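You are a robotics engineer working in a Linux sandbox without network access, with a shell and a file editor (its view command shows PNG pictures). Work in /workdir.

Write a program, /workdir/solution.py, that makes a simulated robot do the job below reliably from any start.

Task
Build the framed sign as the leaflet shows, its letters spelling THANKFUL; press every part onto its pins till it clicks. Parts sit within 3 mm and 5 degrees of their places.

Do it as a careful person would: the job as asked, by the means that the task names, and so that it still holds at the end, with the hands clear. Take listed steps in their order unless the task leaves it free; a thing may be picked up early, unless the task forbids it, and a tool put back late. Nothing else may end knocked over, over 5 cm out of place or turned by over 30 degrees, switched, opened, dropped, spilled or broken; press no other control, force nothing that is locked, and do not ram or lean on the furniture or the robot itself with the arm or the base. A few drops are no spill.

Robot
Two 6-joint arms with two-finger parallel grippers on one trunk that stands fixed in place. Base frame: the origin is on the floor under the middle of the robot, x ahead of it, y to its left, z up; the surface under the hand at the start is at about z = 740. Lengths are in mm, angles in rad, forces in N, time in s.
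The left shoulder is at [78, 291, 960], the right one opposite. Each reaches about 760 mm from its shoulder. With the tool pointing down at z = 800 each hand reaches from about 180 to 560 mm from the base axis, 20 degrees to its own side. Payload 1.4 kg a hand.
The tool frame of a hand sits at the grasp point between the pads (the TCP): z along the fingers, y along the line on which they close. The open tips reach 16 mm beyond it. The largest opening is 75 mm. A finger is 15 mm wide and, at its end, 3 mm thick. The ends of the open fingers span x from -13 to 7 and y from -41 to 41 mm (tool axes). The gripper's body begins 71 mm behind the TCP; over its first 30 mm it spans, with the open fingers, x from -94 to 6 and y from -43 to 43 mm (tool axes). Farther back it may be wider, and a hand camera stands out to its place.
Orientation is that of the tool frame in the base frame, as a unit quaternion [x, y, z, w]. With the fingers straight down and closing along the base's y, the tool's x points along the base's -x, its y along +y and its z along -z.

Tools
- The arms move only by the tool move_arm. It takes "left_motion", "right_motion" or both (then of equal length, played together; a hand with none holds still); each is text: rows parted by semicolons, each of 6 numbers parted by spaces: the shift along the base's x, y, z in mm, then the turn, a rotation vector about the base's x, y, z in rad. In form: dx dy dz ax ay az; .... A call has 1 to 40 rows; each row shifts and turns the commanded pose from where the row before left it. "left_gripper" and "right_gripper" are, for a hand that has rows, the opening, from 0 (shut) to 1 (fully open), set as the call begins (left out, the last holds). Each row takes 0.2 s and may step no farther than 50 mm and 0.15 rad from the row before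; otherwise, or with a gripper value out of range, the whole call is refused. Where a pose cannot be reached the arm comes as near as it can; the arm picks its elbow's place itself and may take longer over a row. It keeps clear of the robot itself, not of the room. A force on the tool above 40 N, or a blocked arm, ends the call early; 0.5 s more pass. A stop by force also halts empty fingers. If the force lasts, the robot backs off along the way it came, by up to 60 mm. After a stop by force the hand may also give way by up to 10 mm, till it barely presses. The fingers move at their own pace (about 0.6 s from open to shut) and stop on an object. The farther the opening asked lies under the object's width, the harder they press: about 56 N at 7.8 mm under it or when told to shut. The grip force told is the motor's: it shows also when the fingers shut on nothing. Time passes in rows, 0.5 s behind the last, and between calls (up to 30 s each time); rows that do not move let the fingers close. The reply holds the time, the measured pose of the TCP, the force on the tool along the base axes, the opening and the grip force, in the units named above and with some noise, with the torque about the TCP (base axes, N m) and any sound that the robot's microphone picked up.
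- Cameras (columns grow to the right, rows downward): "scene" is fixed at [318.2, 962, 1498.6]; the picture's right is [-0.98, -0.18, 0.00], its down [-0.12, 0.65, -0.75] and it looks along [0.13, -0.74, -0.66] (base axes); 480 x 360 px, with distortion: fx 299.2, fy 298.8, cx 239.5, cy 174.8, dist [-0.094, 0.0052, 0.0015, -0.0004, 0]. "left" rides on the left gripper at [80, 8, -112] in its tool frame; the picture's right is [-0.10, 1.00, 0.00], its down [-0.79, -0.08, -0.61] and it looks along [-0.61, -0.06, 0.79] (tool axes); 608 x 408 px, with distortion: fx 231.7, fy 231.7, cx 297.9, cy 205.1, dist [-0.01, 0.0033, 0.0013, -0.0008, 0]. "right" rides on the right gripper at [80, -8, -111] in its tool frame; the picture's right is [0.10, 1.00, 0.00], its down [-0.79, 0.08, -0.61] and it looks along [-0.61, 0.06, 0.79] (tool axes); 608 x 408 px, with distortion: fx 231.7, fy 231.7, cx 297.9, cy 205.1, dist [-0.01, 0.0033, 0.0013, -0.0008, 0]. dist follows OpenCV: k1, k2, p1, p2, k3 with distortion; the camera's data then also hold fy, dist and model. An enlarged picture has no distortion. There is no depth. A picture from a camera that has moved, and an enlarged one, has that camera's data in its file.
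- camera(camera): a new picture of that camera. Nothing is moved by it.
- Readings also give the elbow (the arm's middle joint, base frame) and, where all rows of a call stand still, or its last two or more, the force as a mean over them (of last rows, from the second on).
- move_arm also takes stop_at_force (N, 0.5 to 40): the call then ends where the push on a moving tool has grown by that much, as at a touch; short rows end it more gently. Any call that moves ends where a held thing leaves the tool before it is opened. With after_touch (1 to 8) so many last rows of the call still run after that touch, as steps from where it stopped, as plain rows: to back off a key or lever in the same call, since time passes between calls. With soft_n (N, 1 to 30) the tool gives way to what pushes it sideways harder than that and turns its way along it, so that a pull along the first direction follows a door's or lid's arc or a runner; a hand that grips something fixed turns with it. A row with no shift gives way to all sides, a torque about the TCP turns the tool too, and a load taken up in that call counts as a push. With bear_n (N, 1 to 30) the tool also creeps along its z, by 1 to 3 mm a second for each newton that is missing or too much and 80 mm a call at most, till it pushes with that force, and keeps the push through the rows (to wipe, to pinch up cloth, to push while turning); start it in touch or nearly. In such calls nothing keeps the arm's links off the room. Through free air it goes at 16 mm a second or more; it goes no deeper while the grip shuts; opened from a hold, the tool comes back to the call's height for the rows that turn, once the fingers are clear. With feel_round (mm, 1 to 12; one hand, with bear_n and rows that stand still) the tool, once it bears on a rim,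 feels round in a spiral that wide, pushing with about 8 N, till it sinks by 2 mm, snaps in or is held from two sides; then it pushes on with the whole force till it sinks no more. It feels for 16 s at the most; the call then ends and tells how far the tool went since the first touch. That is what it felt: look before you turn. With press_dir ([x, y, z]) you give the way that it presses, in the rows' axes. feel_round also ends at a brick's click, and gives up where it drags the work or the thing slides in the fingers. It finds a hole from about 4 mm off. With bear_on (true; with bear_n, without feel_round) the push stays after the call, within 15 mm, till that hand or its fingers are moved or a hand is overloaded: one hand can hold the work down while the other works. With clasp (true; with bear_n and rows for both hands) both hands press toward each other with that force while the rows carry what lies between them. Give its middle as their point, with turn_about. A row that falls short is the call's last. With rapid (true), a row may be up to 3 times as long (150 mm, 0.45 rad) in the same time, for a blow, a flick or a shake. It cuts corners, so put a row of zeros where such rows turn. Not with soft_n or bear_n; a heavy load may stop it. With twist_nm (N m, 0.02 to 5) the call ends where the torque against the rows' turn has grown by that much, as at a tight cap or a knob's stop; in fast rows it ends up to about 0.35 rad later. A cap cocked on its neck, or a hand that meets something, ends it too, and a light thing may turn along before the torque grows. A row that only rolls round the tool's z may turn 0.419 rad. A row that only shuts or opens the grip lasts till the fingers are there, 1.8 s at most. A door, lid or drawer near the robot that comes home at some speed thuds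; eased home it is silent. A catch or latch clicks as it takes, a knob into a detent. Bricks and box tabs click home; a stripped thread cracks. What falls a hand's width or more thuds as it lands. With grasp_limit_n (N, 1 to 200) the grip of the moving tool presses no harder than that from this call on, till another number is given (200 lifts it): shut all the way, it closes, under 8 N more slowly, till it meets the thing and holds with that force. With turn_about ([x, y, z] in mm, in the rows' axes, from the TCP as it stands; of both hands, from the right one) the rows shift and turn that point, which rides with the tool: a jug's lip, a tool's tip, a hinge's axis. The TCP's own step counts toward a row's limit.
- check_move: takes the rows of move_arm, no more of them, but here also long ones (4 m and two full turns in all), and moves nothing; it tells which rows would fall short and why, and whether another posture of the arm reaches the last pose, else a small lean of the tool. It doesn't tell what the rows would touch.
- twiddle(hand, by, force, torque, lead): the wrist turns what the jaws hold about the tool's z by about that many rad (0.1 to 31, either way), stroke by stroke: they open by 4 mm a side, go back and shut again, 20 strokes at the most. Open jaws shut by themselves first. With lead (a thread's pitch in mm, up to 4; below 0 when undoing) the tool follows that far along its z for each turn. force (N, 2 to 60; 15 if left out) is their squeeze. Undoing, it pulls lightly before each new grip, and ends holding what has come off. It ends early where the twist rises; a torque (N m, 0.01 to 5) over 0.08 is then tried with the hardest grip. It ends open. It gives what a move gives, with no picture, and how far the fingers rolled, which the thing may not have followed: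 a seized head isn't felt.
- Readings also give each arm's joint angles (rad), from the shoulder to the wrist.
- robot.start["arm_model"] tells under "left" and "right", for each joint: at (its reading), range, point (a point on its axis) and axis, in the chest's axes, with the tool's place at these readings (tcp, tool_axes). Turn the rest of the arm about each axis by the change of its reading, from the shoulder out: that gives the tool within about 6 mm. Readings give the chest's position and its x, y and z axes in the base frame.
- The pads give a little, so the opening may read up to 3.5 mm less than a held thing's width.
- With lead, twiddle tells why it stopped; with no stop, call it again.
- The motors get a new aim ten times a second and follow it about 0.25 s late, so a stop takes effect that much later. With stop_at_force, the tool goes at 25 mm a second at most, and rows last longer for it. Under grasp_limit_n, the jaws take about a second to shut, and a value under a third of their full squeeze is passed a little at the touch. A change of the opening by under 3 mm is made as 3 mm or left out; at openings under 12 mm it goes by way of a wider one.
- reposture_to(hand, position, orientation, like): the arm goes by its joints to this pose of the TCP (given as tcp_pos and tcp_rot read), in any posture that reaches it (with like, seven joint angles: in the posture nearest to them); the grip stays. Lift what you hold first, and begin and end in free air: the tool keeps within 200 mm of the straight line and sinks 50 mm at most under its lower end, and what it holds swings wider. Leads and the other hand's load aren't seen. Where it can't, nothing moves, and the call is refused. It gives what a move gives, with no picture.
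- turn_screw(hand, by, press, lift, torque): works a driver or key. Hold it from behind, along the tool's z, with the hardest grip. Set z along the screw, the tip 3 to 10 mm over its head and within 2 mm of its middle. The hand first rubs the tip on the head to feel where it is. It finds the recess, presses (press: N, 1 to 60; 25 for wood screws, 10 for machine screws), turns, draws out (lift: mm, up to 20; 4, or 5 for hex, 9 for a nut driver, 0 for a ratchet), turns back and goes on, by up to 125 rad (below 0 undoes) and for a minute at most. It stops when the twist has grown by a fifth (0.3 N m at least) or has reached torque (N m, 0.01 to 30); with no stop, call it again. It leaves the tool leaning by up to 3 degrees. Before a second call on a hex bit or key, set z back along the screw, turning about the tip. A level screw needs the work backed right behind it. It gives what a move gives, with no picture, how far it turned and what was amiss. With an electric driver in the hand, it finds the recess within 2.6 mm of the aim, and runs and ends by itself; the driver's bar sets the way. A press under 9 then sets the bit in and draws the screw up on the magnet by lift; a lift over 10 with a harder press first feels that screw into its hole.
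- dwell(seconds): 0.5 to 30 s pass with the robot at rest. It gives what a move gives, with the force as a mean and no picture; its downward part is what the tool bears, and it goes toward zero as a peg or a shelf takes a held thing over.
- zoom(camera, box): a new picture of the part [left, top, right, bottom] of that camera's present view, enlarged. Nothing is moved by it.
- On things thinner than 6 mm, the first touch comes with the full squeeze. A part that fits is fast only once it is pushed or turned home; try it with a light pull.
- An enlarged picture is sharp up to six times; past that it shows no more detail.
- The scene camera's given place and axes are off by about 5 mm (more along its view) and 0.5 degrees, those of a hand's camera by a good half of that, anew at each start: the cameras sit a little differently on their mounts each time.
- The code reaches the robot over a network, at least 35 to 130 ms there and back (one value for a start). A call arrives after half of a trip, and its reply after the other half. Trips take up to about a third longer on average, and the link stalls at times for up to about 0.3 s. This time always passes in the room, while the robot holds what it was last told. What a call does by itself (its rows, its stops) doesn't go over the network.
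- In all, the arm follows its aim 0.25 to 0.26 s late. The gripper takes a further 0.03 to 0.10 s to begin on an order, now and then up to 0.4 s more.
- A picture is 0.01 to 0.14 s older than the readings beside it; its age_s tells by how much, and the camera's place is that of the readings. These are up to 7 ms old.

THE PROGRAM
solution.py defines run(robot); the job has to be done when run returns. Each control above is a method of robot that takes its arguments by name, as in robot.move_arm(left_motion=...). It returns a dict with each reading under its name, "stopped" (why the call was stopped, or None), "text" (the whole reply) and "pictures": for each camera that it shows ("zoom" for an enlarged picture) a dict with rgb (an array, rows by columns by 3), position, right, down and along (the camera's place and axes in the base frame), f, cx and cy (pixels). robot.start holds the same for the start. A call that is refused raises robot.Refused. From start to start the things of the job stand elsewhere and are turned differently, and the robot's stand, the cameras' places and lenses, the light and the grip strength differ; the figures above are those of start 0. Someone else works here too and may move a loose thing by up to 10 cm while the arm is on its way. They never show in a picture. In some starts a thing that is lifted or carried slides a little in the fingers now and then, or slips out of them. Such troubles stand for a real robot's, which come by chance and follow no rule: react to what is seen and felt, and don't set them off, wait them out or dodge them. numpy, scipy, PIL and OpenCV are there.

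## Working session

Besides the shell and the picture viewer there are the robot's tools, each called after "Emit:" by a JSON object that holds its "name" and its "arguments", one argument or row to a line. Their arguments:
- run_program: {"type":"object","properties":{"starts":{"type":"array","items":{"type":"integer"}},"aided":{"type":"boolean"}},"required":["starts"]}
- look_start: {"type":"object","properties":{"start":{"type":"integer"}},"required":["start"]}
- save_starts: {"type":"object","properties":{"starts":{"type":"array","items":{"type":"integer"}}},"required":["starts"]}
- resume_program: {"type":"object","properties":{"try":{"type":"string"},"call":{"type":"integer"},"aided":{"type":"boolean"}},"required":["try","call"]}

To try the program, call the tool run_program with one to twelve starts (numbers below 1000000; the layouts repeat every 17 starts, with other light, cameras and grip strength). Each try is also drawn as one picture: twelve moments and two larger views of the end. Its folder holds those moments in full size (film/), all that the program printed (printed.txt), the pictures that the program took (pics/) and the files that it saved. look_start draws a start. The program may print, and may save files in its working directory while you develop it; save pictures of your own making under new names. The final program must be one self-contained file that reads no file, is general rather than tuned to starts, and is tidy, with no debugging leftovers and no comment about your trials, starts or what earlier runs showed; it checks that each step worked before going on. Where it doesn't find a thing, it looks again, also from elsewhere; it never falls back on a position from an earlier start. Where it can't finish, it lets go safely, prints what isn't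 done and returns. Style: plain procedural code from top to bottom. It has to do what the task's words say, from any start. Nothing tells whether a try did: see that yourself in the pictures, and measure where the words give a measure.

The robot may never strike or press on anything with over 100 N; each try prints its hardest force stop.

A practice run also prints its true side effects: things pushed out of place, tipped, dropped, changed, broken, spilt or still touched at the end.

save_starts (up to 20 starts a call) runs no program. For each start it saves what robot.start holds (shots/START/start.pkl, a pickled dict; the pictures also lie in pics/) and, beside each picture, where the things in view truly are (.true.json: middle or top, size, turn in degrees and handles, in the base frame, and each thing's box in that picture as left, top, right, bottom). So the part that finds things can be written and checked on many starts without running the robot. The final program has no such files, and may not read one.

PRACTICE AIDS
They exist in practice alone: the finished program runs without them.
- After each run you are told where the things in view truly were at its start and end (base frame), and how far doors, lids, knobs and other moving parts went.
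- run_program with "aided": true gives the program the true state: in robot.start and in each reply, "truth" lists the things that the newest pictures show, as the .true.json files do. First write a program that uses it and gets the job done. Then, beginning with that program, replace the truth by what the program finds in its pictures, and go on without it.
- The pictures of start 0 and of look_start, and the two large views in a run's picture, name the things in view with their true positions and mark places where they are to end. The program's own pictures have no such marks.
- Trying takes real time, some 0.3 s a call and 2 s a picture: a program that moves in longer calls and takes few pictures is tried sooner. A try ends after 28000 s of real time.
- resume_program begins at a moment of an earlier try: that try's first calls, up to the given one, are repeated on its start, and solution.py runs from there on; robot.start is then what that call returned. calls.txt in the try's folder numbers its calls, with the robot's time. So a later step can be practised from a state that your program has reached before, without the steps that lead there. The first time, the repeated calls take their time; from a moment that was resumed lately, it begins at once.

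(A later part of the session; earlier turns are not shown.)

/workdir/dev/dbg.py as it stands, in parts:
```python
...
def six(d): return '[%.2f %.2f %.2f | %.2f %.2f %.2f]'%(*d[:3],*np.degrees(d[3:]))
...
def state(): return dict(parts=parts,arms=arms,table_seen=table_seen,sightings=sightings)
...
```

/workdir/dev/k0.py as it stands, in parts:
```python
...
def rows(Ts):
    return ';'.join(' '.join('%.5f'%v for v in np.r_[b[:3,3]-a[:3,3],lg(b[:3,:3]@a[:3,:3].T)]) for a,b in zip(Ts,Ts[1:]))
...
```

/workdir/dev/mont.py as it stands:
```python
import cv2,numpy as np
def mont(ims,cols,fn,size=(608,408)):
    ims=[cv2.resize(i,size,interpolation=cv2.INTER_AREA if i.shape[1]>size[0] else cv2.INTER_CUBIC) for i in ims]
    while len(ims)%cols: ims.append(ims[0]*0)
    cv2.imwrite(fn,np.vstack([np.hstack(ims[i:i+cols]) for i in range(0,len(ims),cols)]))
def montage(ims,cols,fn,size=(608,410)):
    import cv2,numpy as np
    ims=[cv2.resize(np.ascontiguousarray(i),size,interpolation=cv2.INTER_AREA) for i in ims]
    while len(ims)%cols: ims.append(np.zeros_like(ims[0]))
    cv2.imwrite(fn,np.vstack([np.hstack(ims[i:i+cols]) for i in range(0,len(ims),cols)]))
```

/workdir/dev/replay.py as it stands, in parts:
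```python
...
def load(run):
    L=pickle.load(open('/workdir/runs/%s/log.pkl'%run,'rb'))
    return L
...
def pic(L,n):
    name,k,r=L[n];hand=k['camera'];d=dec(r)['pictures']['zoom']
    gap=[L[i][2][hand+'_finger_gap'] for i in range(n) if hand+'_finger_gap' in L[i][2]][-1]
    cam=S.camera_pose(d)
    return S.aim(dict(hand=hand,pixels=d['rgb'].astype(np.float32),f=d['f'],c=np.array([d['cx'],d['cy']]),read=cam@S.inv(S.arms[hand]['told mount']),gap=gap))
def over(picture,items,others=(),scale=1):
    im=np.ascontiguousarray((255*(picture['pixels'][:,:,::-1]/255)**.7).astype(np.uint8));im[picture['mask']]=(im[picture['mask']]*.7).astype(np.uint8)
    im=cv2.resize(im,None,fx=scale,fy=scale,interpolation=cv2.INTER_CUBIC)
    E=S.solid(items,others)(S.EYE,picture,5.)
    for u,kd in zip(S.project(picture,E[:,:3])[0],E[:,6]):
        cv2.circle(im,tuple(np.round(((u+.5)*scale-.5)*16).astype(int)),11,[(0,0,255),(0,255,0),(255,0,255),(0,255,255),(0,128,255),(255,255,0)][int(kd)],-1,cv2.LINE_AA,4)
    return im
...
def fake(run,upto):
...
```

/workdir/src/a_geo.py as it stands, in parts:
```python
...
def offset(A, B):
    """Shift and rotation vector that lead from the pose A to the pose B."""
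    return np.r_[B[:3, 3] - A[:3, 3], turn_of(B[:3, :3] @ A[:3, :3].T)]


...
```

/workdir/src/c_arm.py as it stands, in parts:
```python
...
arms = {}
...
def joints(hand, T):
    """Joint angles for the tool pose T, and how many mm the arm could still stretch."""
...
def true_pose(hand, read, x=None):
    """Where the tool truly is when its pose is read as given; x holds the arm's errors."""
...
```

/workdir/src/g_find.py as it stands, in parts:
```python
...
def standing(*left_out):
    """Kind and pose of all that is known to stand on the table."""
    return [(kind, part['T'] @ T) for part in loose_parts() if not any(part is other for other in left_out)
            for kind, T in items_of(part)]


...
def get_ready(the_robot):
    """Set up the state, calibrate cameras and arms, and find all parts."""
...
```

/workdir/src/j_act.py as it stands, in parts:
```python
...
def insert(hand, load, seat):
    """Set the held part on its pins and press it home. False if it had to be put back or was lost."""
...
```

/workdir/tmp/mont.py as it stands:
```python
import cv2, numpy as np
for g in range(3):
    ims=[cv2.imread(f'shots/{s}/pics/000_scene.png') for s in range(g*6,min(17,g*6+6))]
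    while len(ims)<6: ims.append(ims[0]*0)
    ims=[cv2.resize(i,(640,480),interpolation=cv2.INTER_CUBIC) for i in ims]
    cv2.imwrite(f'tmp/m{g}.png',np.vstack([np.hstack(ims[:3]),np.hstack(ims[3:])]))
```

View /workdir/tmp/m.png

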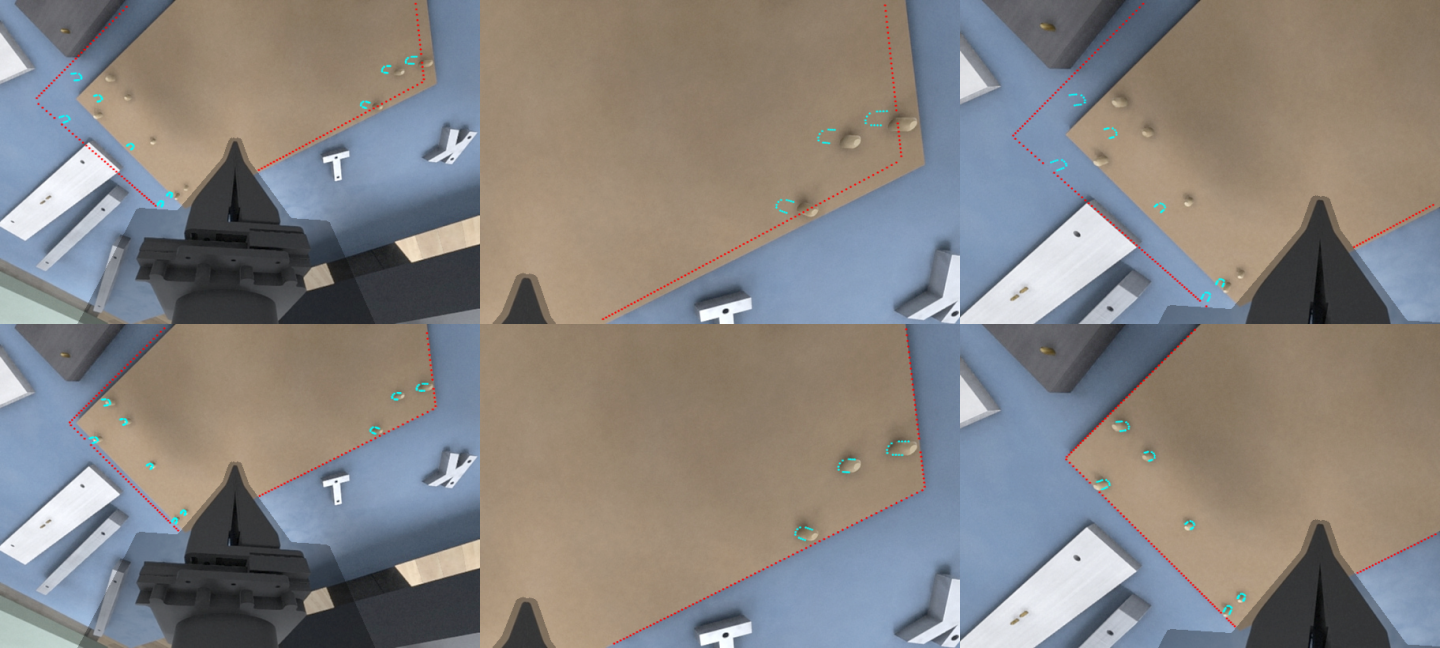

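```bash
cd /workdir; cat > tmp/r3.py <<'E'
import sys;sys.path.insert(0,'dev')
from replay import *
L=load('020_start8')
print(L[78][1]);print('\n'.join(l for l in L[78][2]['text'].split('\n') if not l.startswith(('left','chest'))))
for n in (79,80,81):
    p=L[n][2]['pictures']['zoom'];print(n,p['position'],p['along'],p['right'],p.get('age_s'),L[n][2].get('t'),L[n][2]['text'][:200])
print(L[82][1]);print(L[82][2]['right_joint angles'])
E
python tmp/r3.py
```

```text
{'right_motion': '1.53677 0.23136 -2.68742 -0.00228 0.00375 0.05505;3.07078 0.45750 -5.47698 -0.00621 0.00757 0.11003;3.06638 0.46139 -5.60101 -0.00836 0.00743 0.10990;3.05938 0.47067 -5.70795 -0.01042 0.00707 0.10975;3.04952 0.48342 -5.79774 -0.01242 0.00645 0.10958;3.03611 0.49799 -5.87041 -0.01437 0.00555 0.10939;3.02069 0.51059 -5.91925 -0.01607 0.00446 0.10920;3.00268 0.52012 -5.95030 -0.01762 0.00317 0.10901;2.98121 0.52394 -5.96506 -0.01900 0.00168 0.10881;1.08084 -1.15329 -5.96467 -0.02026 -0.00003 0.10859;-1.00499 -2.96322 -5.93583 -0.02125 -0.00187 0.10839;1.18677 -0.97340 -5.88286 -0.02196 -0.00387 0.10819;-0.64002 -2.54369 -5.82145 -0.02248 -0.00590 0.10799;0.73845 -1.30233 -5.73928 -0.02276 -0.00810 0.10779;2.83178 0.51489 -5.63133 -0.02278 -0.01051 0.10758;2.92255 0.57811 -5.52436 -0.02259 -0.01275 0.10738;5.21125 2.49294 -5.39473 -0.02215 -0.01507 0.10717;5.25150 2.47255 -5.26422 -0.02152 -0.01729 0.10696;4.91916 2.13726 -5.11643 -0.02063 -0.01956 0.10675;7.10438 3.88685 -4.94971 -0.01955 -0.02178 0.10652;6.33260 3.17483 -4.79818 -0.01833 -0.02372 0.10632;3.14718 0.50440 -4.68003 -0.01698 -0.02540 0.10616;1.57906 0.24056 -2.28709 -0.00793 -0.01333 0.05301', 'right_gripper': 0.0}
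t: 69.4
right_tcp_pos: [459.8, 50.5, 834.5]
right_tcp_rot: [0.93, -0.363, 0.054, -0.024]
right_force: [2.7, 4.0, 0.2]
right_torque: [0.05, 0.03, -0.04]
right_finger_gap: 0.0
right_finger_force: 45.2
right_joint angles: [0.829, 1.112, 0.0, 0.728, 1.218, 1.655, -1.573]
right_elbow: [233.9, -110.9, 1077.0]
right joints allow a turn about the tool's z of: [0.349, -0.349]
79 [510.9   2.2 952.8] [-0.39  0.38 -0.84] [-0.6  -0.8  -0.08] 0.018 None 0.99 times; it has an f, cx and cy of its own
80 [511.2   2.5 953.1] [-0.38  0.38 -0.84] [-0.6  -0.8  -0.09] 0.031 None 1.96 times; it has an f, cx and cy of its own
81 [511.4   2.7 953.4] [-0.38  0.38 -0.84] [-0.6  -0.8  -0.09] 0.024 None 1.55 times; it has an f, cx and cy of its own
{'right_motion': '-4.64731 -6.36779 4.30781 0.00255 0.00897 -0.05429;-9.42428 -12.67136 8.73950 0.00578 0.01732 -0.10869;-9.58119 -12.56196 8.89250 0.00666 0.01641 -0.10878;-9.72414 -12.44133 9.04819 0.00751 0.01542 -0.10887;-9.86419 -12.30742 9.21098 0.00836 0.01430 -0.10896;-9.99195 -12.17608 9.36294 0.00912 0.01318 -0.10904;-10.11621 -12.04444 9.50879 0.00980 0.01201 -0.10911;-10.24323 -11.91014 9.65120 0.01043 0.01078 -0.10918;-10.37258 -11.77750 9.78534 0.01097 0.00952 -0.10925;-10.50203 -11.65167 9.90608 0.01141 0.00828 -0.10930;-10.63803 -11.52854 10.01727 0.01175 0.00703 -0.10936;-10.78862 -11.40386 10.12117 0.01201 0.00575 -0.10940;-10.94158 -11.28926 10.20700 0.01214 0.00455 -0.10944;-11.10547 -11.17826 10.27899 0.01217 0.00339 -0.10948;-11.29028 -11.06565 10.33725 0.01210 0.00222 -0.10952;-11.48312 -10.95936 10.37473 0.01191 0.00116 -0.10956;-11.68731 -10.85592 10.39123 0.01163 0.00018 -0.10959;-5.92433 -5.38933 5.19476 0.00568 -0.00025 -0.05481', 'right_gripper': 0.0}
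[0.559, 0.084, 0.0, 1.642, 1.319, 1.511, 0.017]
```

```bash
cd /workdir; cat > tmp/r1.py <<'E'
import sys;sys.path.insert(0,'dev')
from replay import *
from mont import montage
L,R=fake('020_start8',78)
say=S.say;S.say=lambda *a:0
try:S.get_ready(R)
except Stop:pass
P=[pic(L,n) for n in (79,80,81,83)]
montage([over(p,S.standing()) for p in P],2,'tmp/m.png',(700,470))
print(S.six(S.offset(S.arms['right']['command'],S.arms['right']['read'])))
for p in P:print(S.joints('right',p['read'])[0].round(4))
E
python tmp/r1.py; tail -5 runs/020_start8/printed.txt | cut -c1-300; sed -n '76,84p' runs/020_start8/calls.txt | cut -c1-100
```

```text
[-3.62 -3.01 -2.38 | -0.35 0.88 -0.32]
[ 0.83  1.11  0.72  1.22 -0.08 -1.57]
[ 0.83  1.11  0.72  1.21 -0.08 -1.57]
[ 0.83  1.11  0.72  1.21 -0.08 -1.57]
[0.56 0.08 1.64 1.32 0.06 0.02]
                                                           ^^^^^^^^^^^^^^^^
<run_path>.Watchdog

real 412 s

76 63.4 s zoom
77 63.4 s zoom
78 69.4 s move_arm
79 69.4 s zoom
80 69.5 s zoom
81 69.5 s zoom
82 74.3 s move_arm
83 74.3 s zoom
84 74.5 s zoom
```

View /workdir/tmp/m.png

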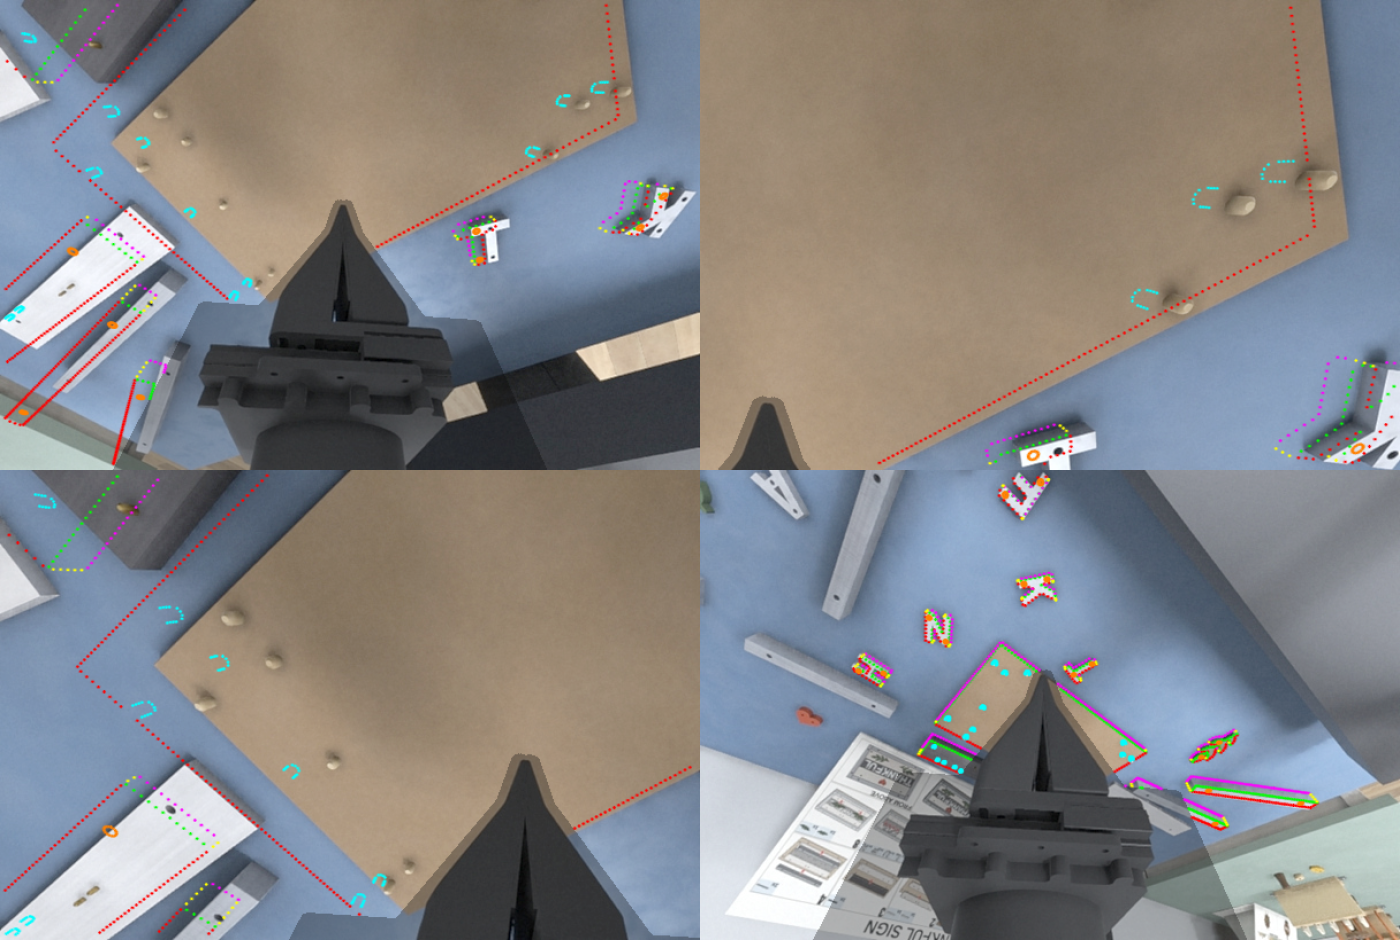

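```bash
cd /workdir; cat > tmp/r2.py <<'E'
import sys,glob;sys.path.insert(0,'dev')
from replay import *
E=[];rows=[]
for f in sorted(glob.glob('runs/0[12]*_start*/state.pkl')):
    run=f.split('/')[1]
    if run[:3] not in('019','012') :continue
    s=pickle.load(open(f,'rb'))
    for h in S.HANDS:
        E.append(s['arms'][h]['error'])
    S.arms.update(s['arms'])
    for x in s['sightings']:
        T=S.true_pose(x['hand'],x['read']);q=S.joints(x['hand'],x['read'])[0]
        u=np.array([np.cos(q[0]),np.sin(q[0]),0]);rows.append((T[:3,2]@u,T[:3,0]@u,q[5]))
E=np.array(E);np.set_printoptions(precision=3,suppress=True,linewidth=200)
print(E[:,:12].mean(0));print(E[:,:12].std(0));print(np.sort(E[:,3]));print(np.sort(E[:,4]));print(np.sort(E[:,5]))
r=np.array(rows);print(np.percentile(r[:,0],[0,2,10,30,50,90]));print(r[(r[:,0]<.1)&(np.abs(r[:,2])>.5)])
E
python tmp/r2.py
```

```text
[-0.001  0.004  0.001  0.02   0.001  0.007  0.    -0.005 -0.002 -0.01  -0.004 -0.   ]
[0.003 0.01  0.011 0.037 0.02  0.043 0.    0.004 0.008 0.008 0.007 0.   ]
[-0.066 -0.041 -0.036 -0.016 -0.011 -0.01  -0.009 -0.007 -0.006 -0.003 -0.003  0.008  0.013  0.014  0.017  0.022  0.022  0.035  0.036  0.036  0.038  0.041  0.042  0.046  0.064  0.069  0.071  0.071
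  0.075  0.092]
[-0.038 -0.032 -0.027 -0.023 -0.018 -0.017 -0.016 -0.012 -0.011 -0.009 -0.008 -0.001 -0.001 -0.001  0.     0.003  0.004  0.004  0.005  0.007  0.014  0.014  0.015  0.016  0.017  0.022  0.022  0.027
  0.028  0.054]
[-0.105 -0.06  -0.055 -0.051 -0.041 -0.026 -0.021 -0.017 -0.006 -0.006 -0.004  0.002  0.002  0.006  0.009  0.009  0.012  0.012  0.013  0.024  0.024  0.028  0.032  0.037  0.042  0.044  0.047  0.06
  0.095  0.103]
[-0.196 -0.055 -0.002  0.004  0.192  0.233]
[[ 0.003  0.111 -1.577]
 [ 0.002  0.026  1.702]
 [-0.103 -0.734  0.835]
 [-0.048 -0.267 -1.29 ]
 [-0.073 -0.528  1.008]
 [-0.052 -0.272 -1.327]
 [-0.008  0.01  -1.672]
 [-0.107 -0.749 -0.687]
 [ 0.003  0.056  1.578]
 [-0.108 -0.733  0.682]
 [ 0.005  0.043 -1.591]
 [ 0.007  0.042 -1.625]
 [-0.058 -0.297  1.284]
 [-0.054 -0.275  1.272]
 [-0.012  0.021  1.652]
 [-0.003  0.031 -1.63 ]
 [-0.05  -0.283 -1.275]
 [-0.002  0.016 -1.611]
 [-0.041 -0.274  1.263]
 [-0.118 -0.735 -0.752]]
```

```bash
cd /workdir; grep -e "best_fit board" runs/012_start8/trace.txt | cut -c1-110 | sed -n '5,9p'; grep -e "best_fit board" runs/012_start4/trace.txt | cut -c1-110 | sed -n '5,9p';  cat > tmp/r3.py <<'E'
import sys;sys.path.insert(0,'dev')
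from replay import *
for run,ns in (('012_start8',range(70,82)),('012_start4',range(66,80))):
  L=load(run)
  for n in ns:
    if L[n][0]=='move_arm':print(run,n,L[n][2]['right_joint angles'],L[n][2]['right_tcp_pos'],L[n][2]['right_force'],L[n][2]['right_torque'])
E
python tmp/r3.py
```

```text
67 t54 best_fit board (509.3 50.6 760.1 -93.3d) s0.91 m0.73 n872 lead 0.45
71 t57 best_fit board (505.8 17.8 739.3 -92.7d) s0.96 m0.79 n742 lead 0.43
75 t61 best_fit board (502.4 19.4 740.8 -92.7d) s0.87 m0.69 n1002 lead 0.40
79 t64 best_fit board (505.5 18.1 740.3 -92.8d) s0.95 m0.77 n739 lead 0.38
63 t54 best_fit board (531.2 -21.2 754.2 -82.9d) s0.89 m0.67 n769 lead 0.45
67 t57 best_fit board (516.4 -48.0 739.6 -88.0d) s0.94 m0.76 n640 lead 0.44
71 t61 best_fit board (515.8 -46.5 739.8 -87.8d) s0.90 m0.72 n594 lead 0.53
75 t67 best_fit board (514.3 -43.6 740.8 -87.7d) s0.93 m0.71 n440 lead 0.50
012_start8 72 [0.782, 0.684, 0.0, 0.981, 1.157, 1.716, 0.752] [397.9, 43.5, 960.1] [-1.4, -1.8, -1.6] [0.02, 0.01, 0.02]
012_start8 76 [0.648, 0.948, 0.0, 0.998, 0.805, 1.522, 0.054] [480.6, 31.1, 842.0] [-4.5, -2.2, -0.1] [0.03, -0.04, -0.05]
012_start8 80 [0.552, 0.068, 0.0, 1.714, 1.274, 1.511, 0.028] [281.6, -151.1, 988.1] [1.3, 1.4, 0.5] [0.0, -0.03, -0.01]
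012_start4 68 [0.597, 0.81, 0.0, 0.855, 1.14, 1.747, 0.578] [481.6, -19.5, 938.0] [-3.2, -2.7, -1.6] [0.01, 0.02, 0.03]
012_start4 72 [0.714, 0.942, 0.0, 0.911, 1.199, 1.702, -1.672] [488.6, -14.7, 872.1] [1.6, 0.5, 0.2] [0.03, -0.01, -0.04]
012_start4 76 [0.585, 0.065, 0.0, 1.712, 1.264, 1.559, -0.068] [285.6, -152.0, 988.5] [1.3, 1.9, 1.3] [-0.01, 0.03, 0.0]
```

```bash
cd /workdir; sed -n '/==/,$p' runs/020_start13/trace.txt | grep -v best_fit | cut -c1-190 | head -42
```

```text
206 t197 == PICK right T (379.7 -122.5 740.0 -160.9d) (0.0 18.5 19.2 90.0d) tilt 0.00
208 t208 take_stock right [] []
209 t208 measure T True  (381.3 -120.4 739.3 -160.6d) s1.00 m1.00 n236  mk 32 [1.57 2.05 -0.73 | -0.07 0.02 0.30] [0.1  0.22 0.37 0.28 0.32 0.12]
211 t210 measure T True  (381.2 -120.1 739.4 -160.5d) s0.93 m0.88 n297  mk 32 [-0.07 0.32 0.13 | 0.03 0.00 0.04] [0.07 0.13 0.21 0.13 0.15 0.09]
216 t215 grab T True gap 31.8 of 33.0 [0.25 0.02 -0.93 | 0.20 0.05 -0.08]
217 t217 pick_up ok
220 t223 measure_load True  (294.2 -273.0 775.0 73.3d) s0.96 m1.00 n259  mk 64 [0.15 0.05 0.84 | -0.08 -0.04 -0.20] [0.34 0.12 0.6  0.46 0.35 0.17] gap 31.8
225 t230 put_down c:T (294.5 -272.0 740.0 73.4d) (294.5 -271.2 740.0 73.5d)
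225 t230 == PICK right N (288.7 -143.6 740.0 60.9d) (0.0 1.0 19.2 90.0d) tilt 0.00
227 t240 take_stock right [] []
228 t240 measure N True  (291.6 -140.8 739.8 60.8d) s1.00 m1.00 n295  mk 32 [2.89 2.74 -0.16 | -0.06 0.00 -0.01] [0.14 0.06 0.25 0.29 0.28 0.09]
230 t242 measure N True  (291.1 -140.5 739.6 60.9d) s1.00 m1.00 n366  mk 32 [-0.49 0.35 -0.25 | 0.01 0.04 0.05] [0.08 0.04 0.14 0.14 0.13 0.07]
233 t245 grab N True gap 31.8 of 33.0 [-1.29 1.01 -0.80 | -0.03 -0.06 -0.10]
234 t247 pick_up ok
237 t252 measure_load True  (296.9 -339.1 777.3 157.2d) s0.99 m1.00 n310  mk 57 [0.39 1.01 1.08 | 0.12 0.07 0.13] [0.1  0.16 0.31 0.33 0.36 0.15] gap 31.8
242 t259 put_down c:N (296.6 -339.7 740.0 157.1d) (296.7 -339.8 740.0 157.1d)
242 t259 == PICK right U (419.9 -216.8 740.0 -108.6d) (-0.0 0.6 20.1 -90.0d) tilt 0.20
244 t268 take_stock right [] []
245 t268 measure U True  (422.8 -213.2 739.3 -108.6d) s1.00 m1.00 n272  mk 32 [2.96 3.57 -0.69 | -0.15 -0.05 0.07] [0.19 0.06 0.26 0.25 0.25 0.14]
247 t270 measure U True  (422.9 -213.2 739.1 -108.6d) s0.99 m1.00 n345  mk 32 [0.07 -0.01 -0.17 | -0.03 -0.02 -0.03] [0.11 0.04 0.14 0.13 0.12 0.1 ]
250 t273 grab U True gap 31.5 of 33.0 [-0.47 0.48 -0.69 | -0.01 0.27 0.03]
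251 t275 pick_up ok
251 t275 Traceback (most recent call last):
  File "solution.py", line 1919, in guarded
    try:f(spy(real))
        ~^^^^^^^^^^^
  File "solution.py", line 1979, in main
    if RESUME is None:build(r)
                      ~~~~~^^^
  File "solution.py", line 1867, in build
    if not work_on(step):
           ~~~~~~~^^^^^^
  File "solution.py", line 1852, in work_on
    move_board()
    ~~~~~~~~~~^^
  File "solution.py", line 1832, in move_board
    done = make_way(first_in_the_way(plan, []), np.vstack([board_room(), plan['room']]), [parts[0]])
  File "solution.py", line 1818, in make_way
    done = load is not None and put_down(plan['hand'], load, plan['spot'])
                                ~~~~~~~~^^^^^^^^^^^^^^^^^^^^^^^^^^^^^^^^^^
  File "solution.py", line 1901, in g
    r=f(*a,**k)
```

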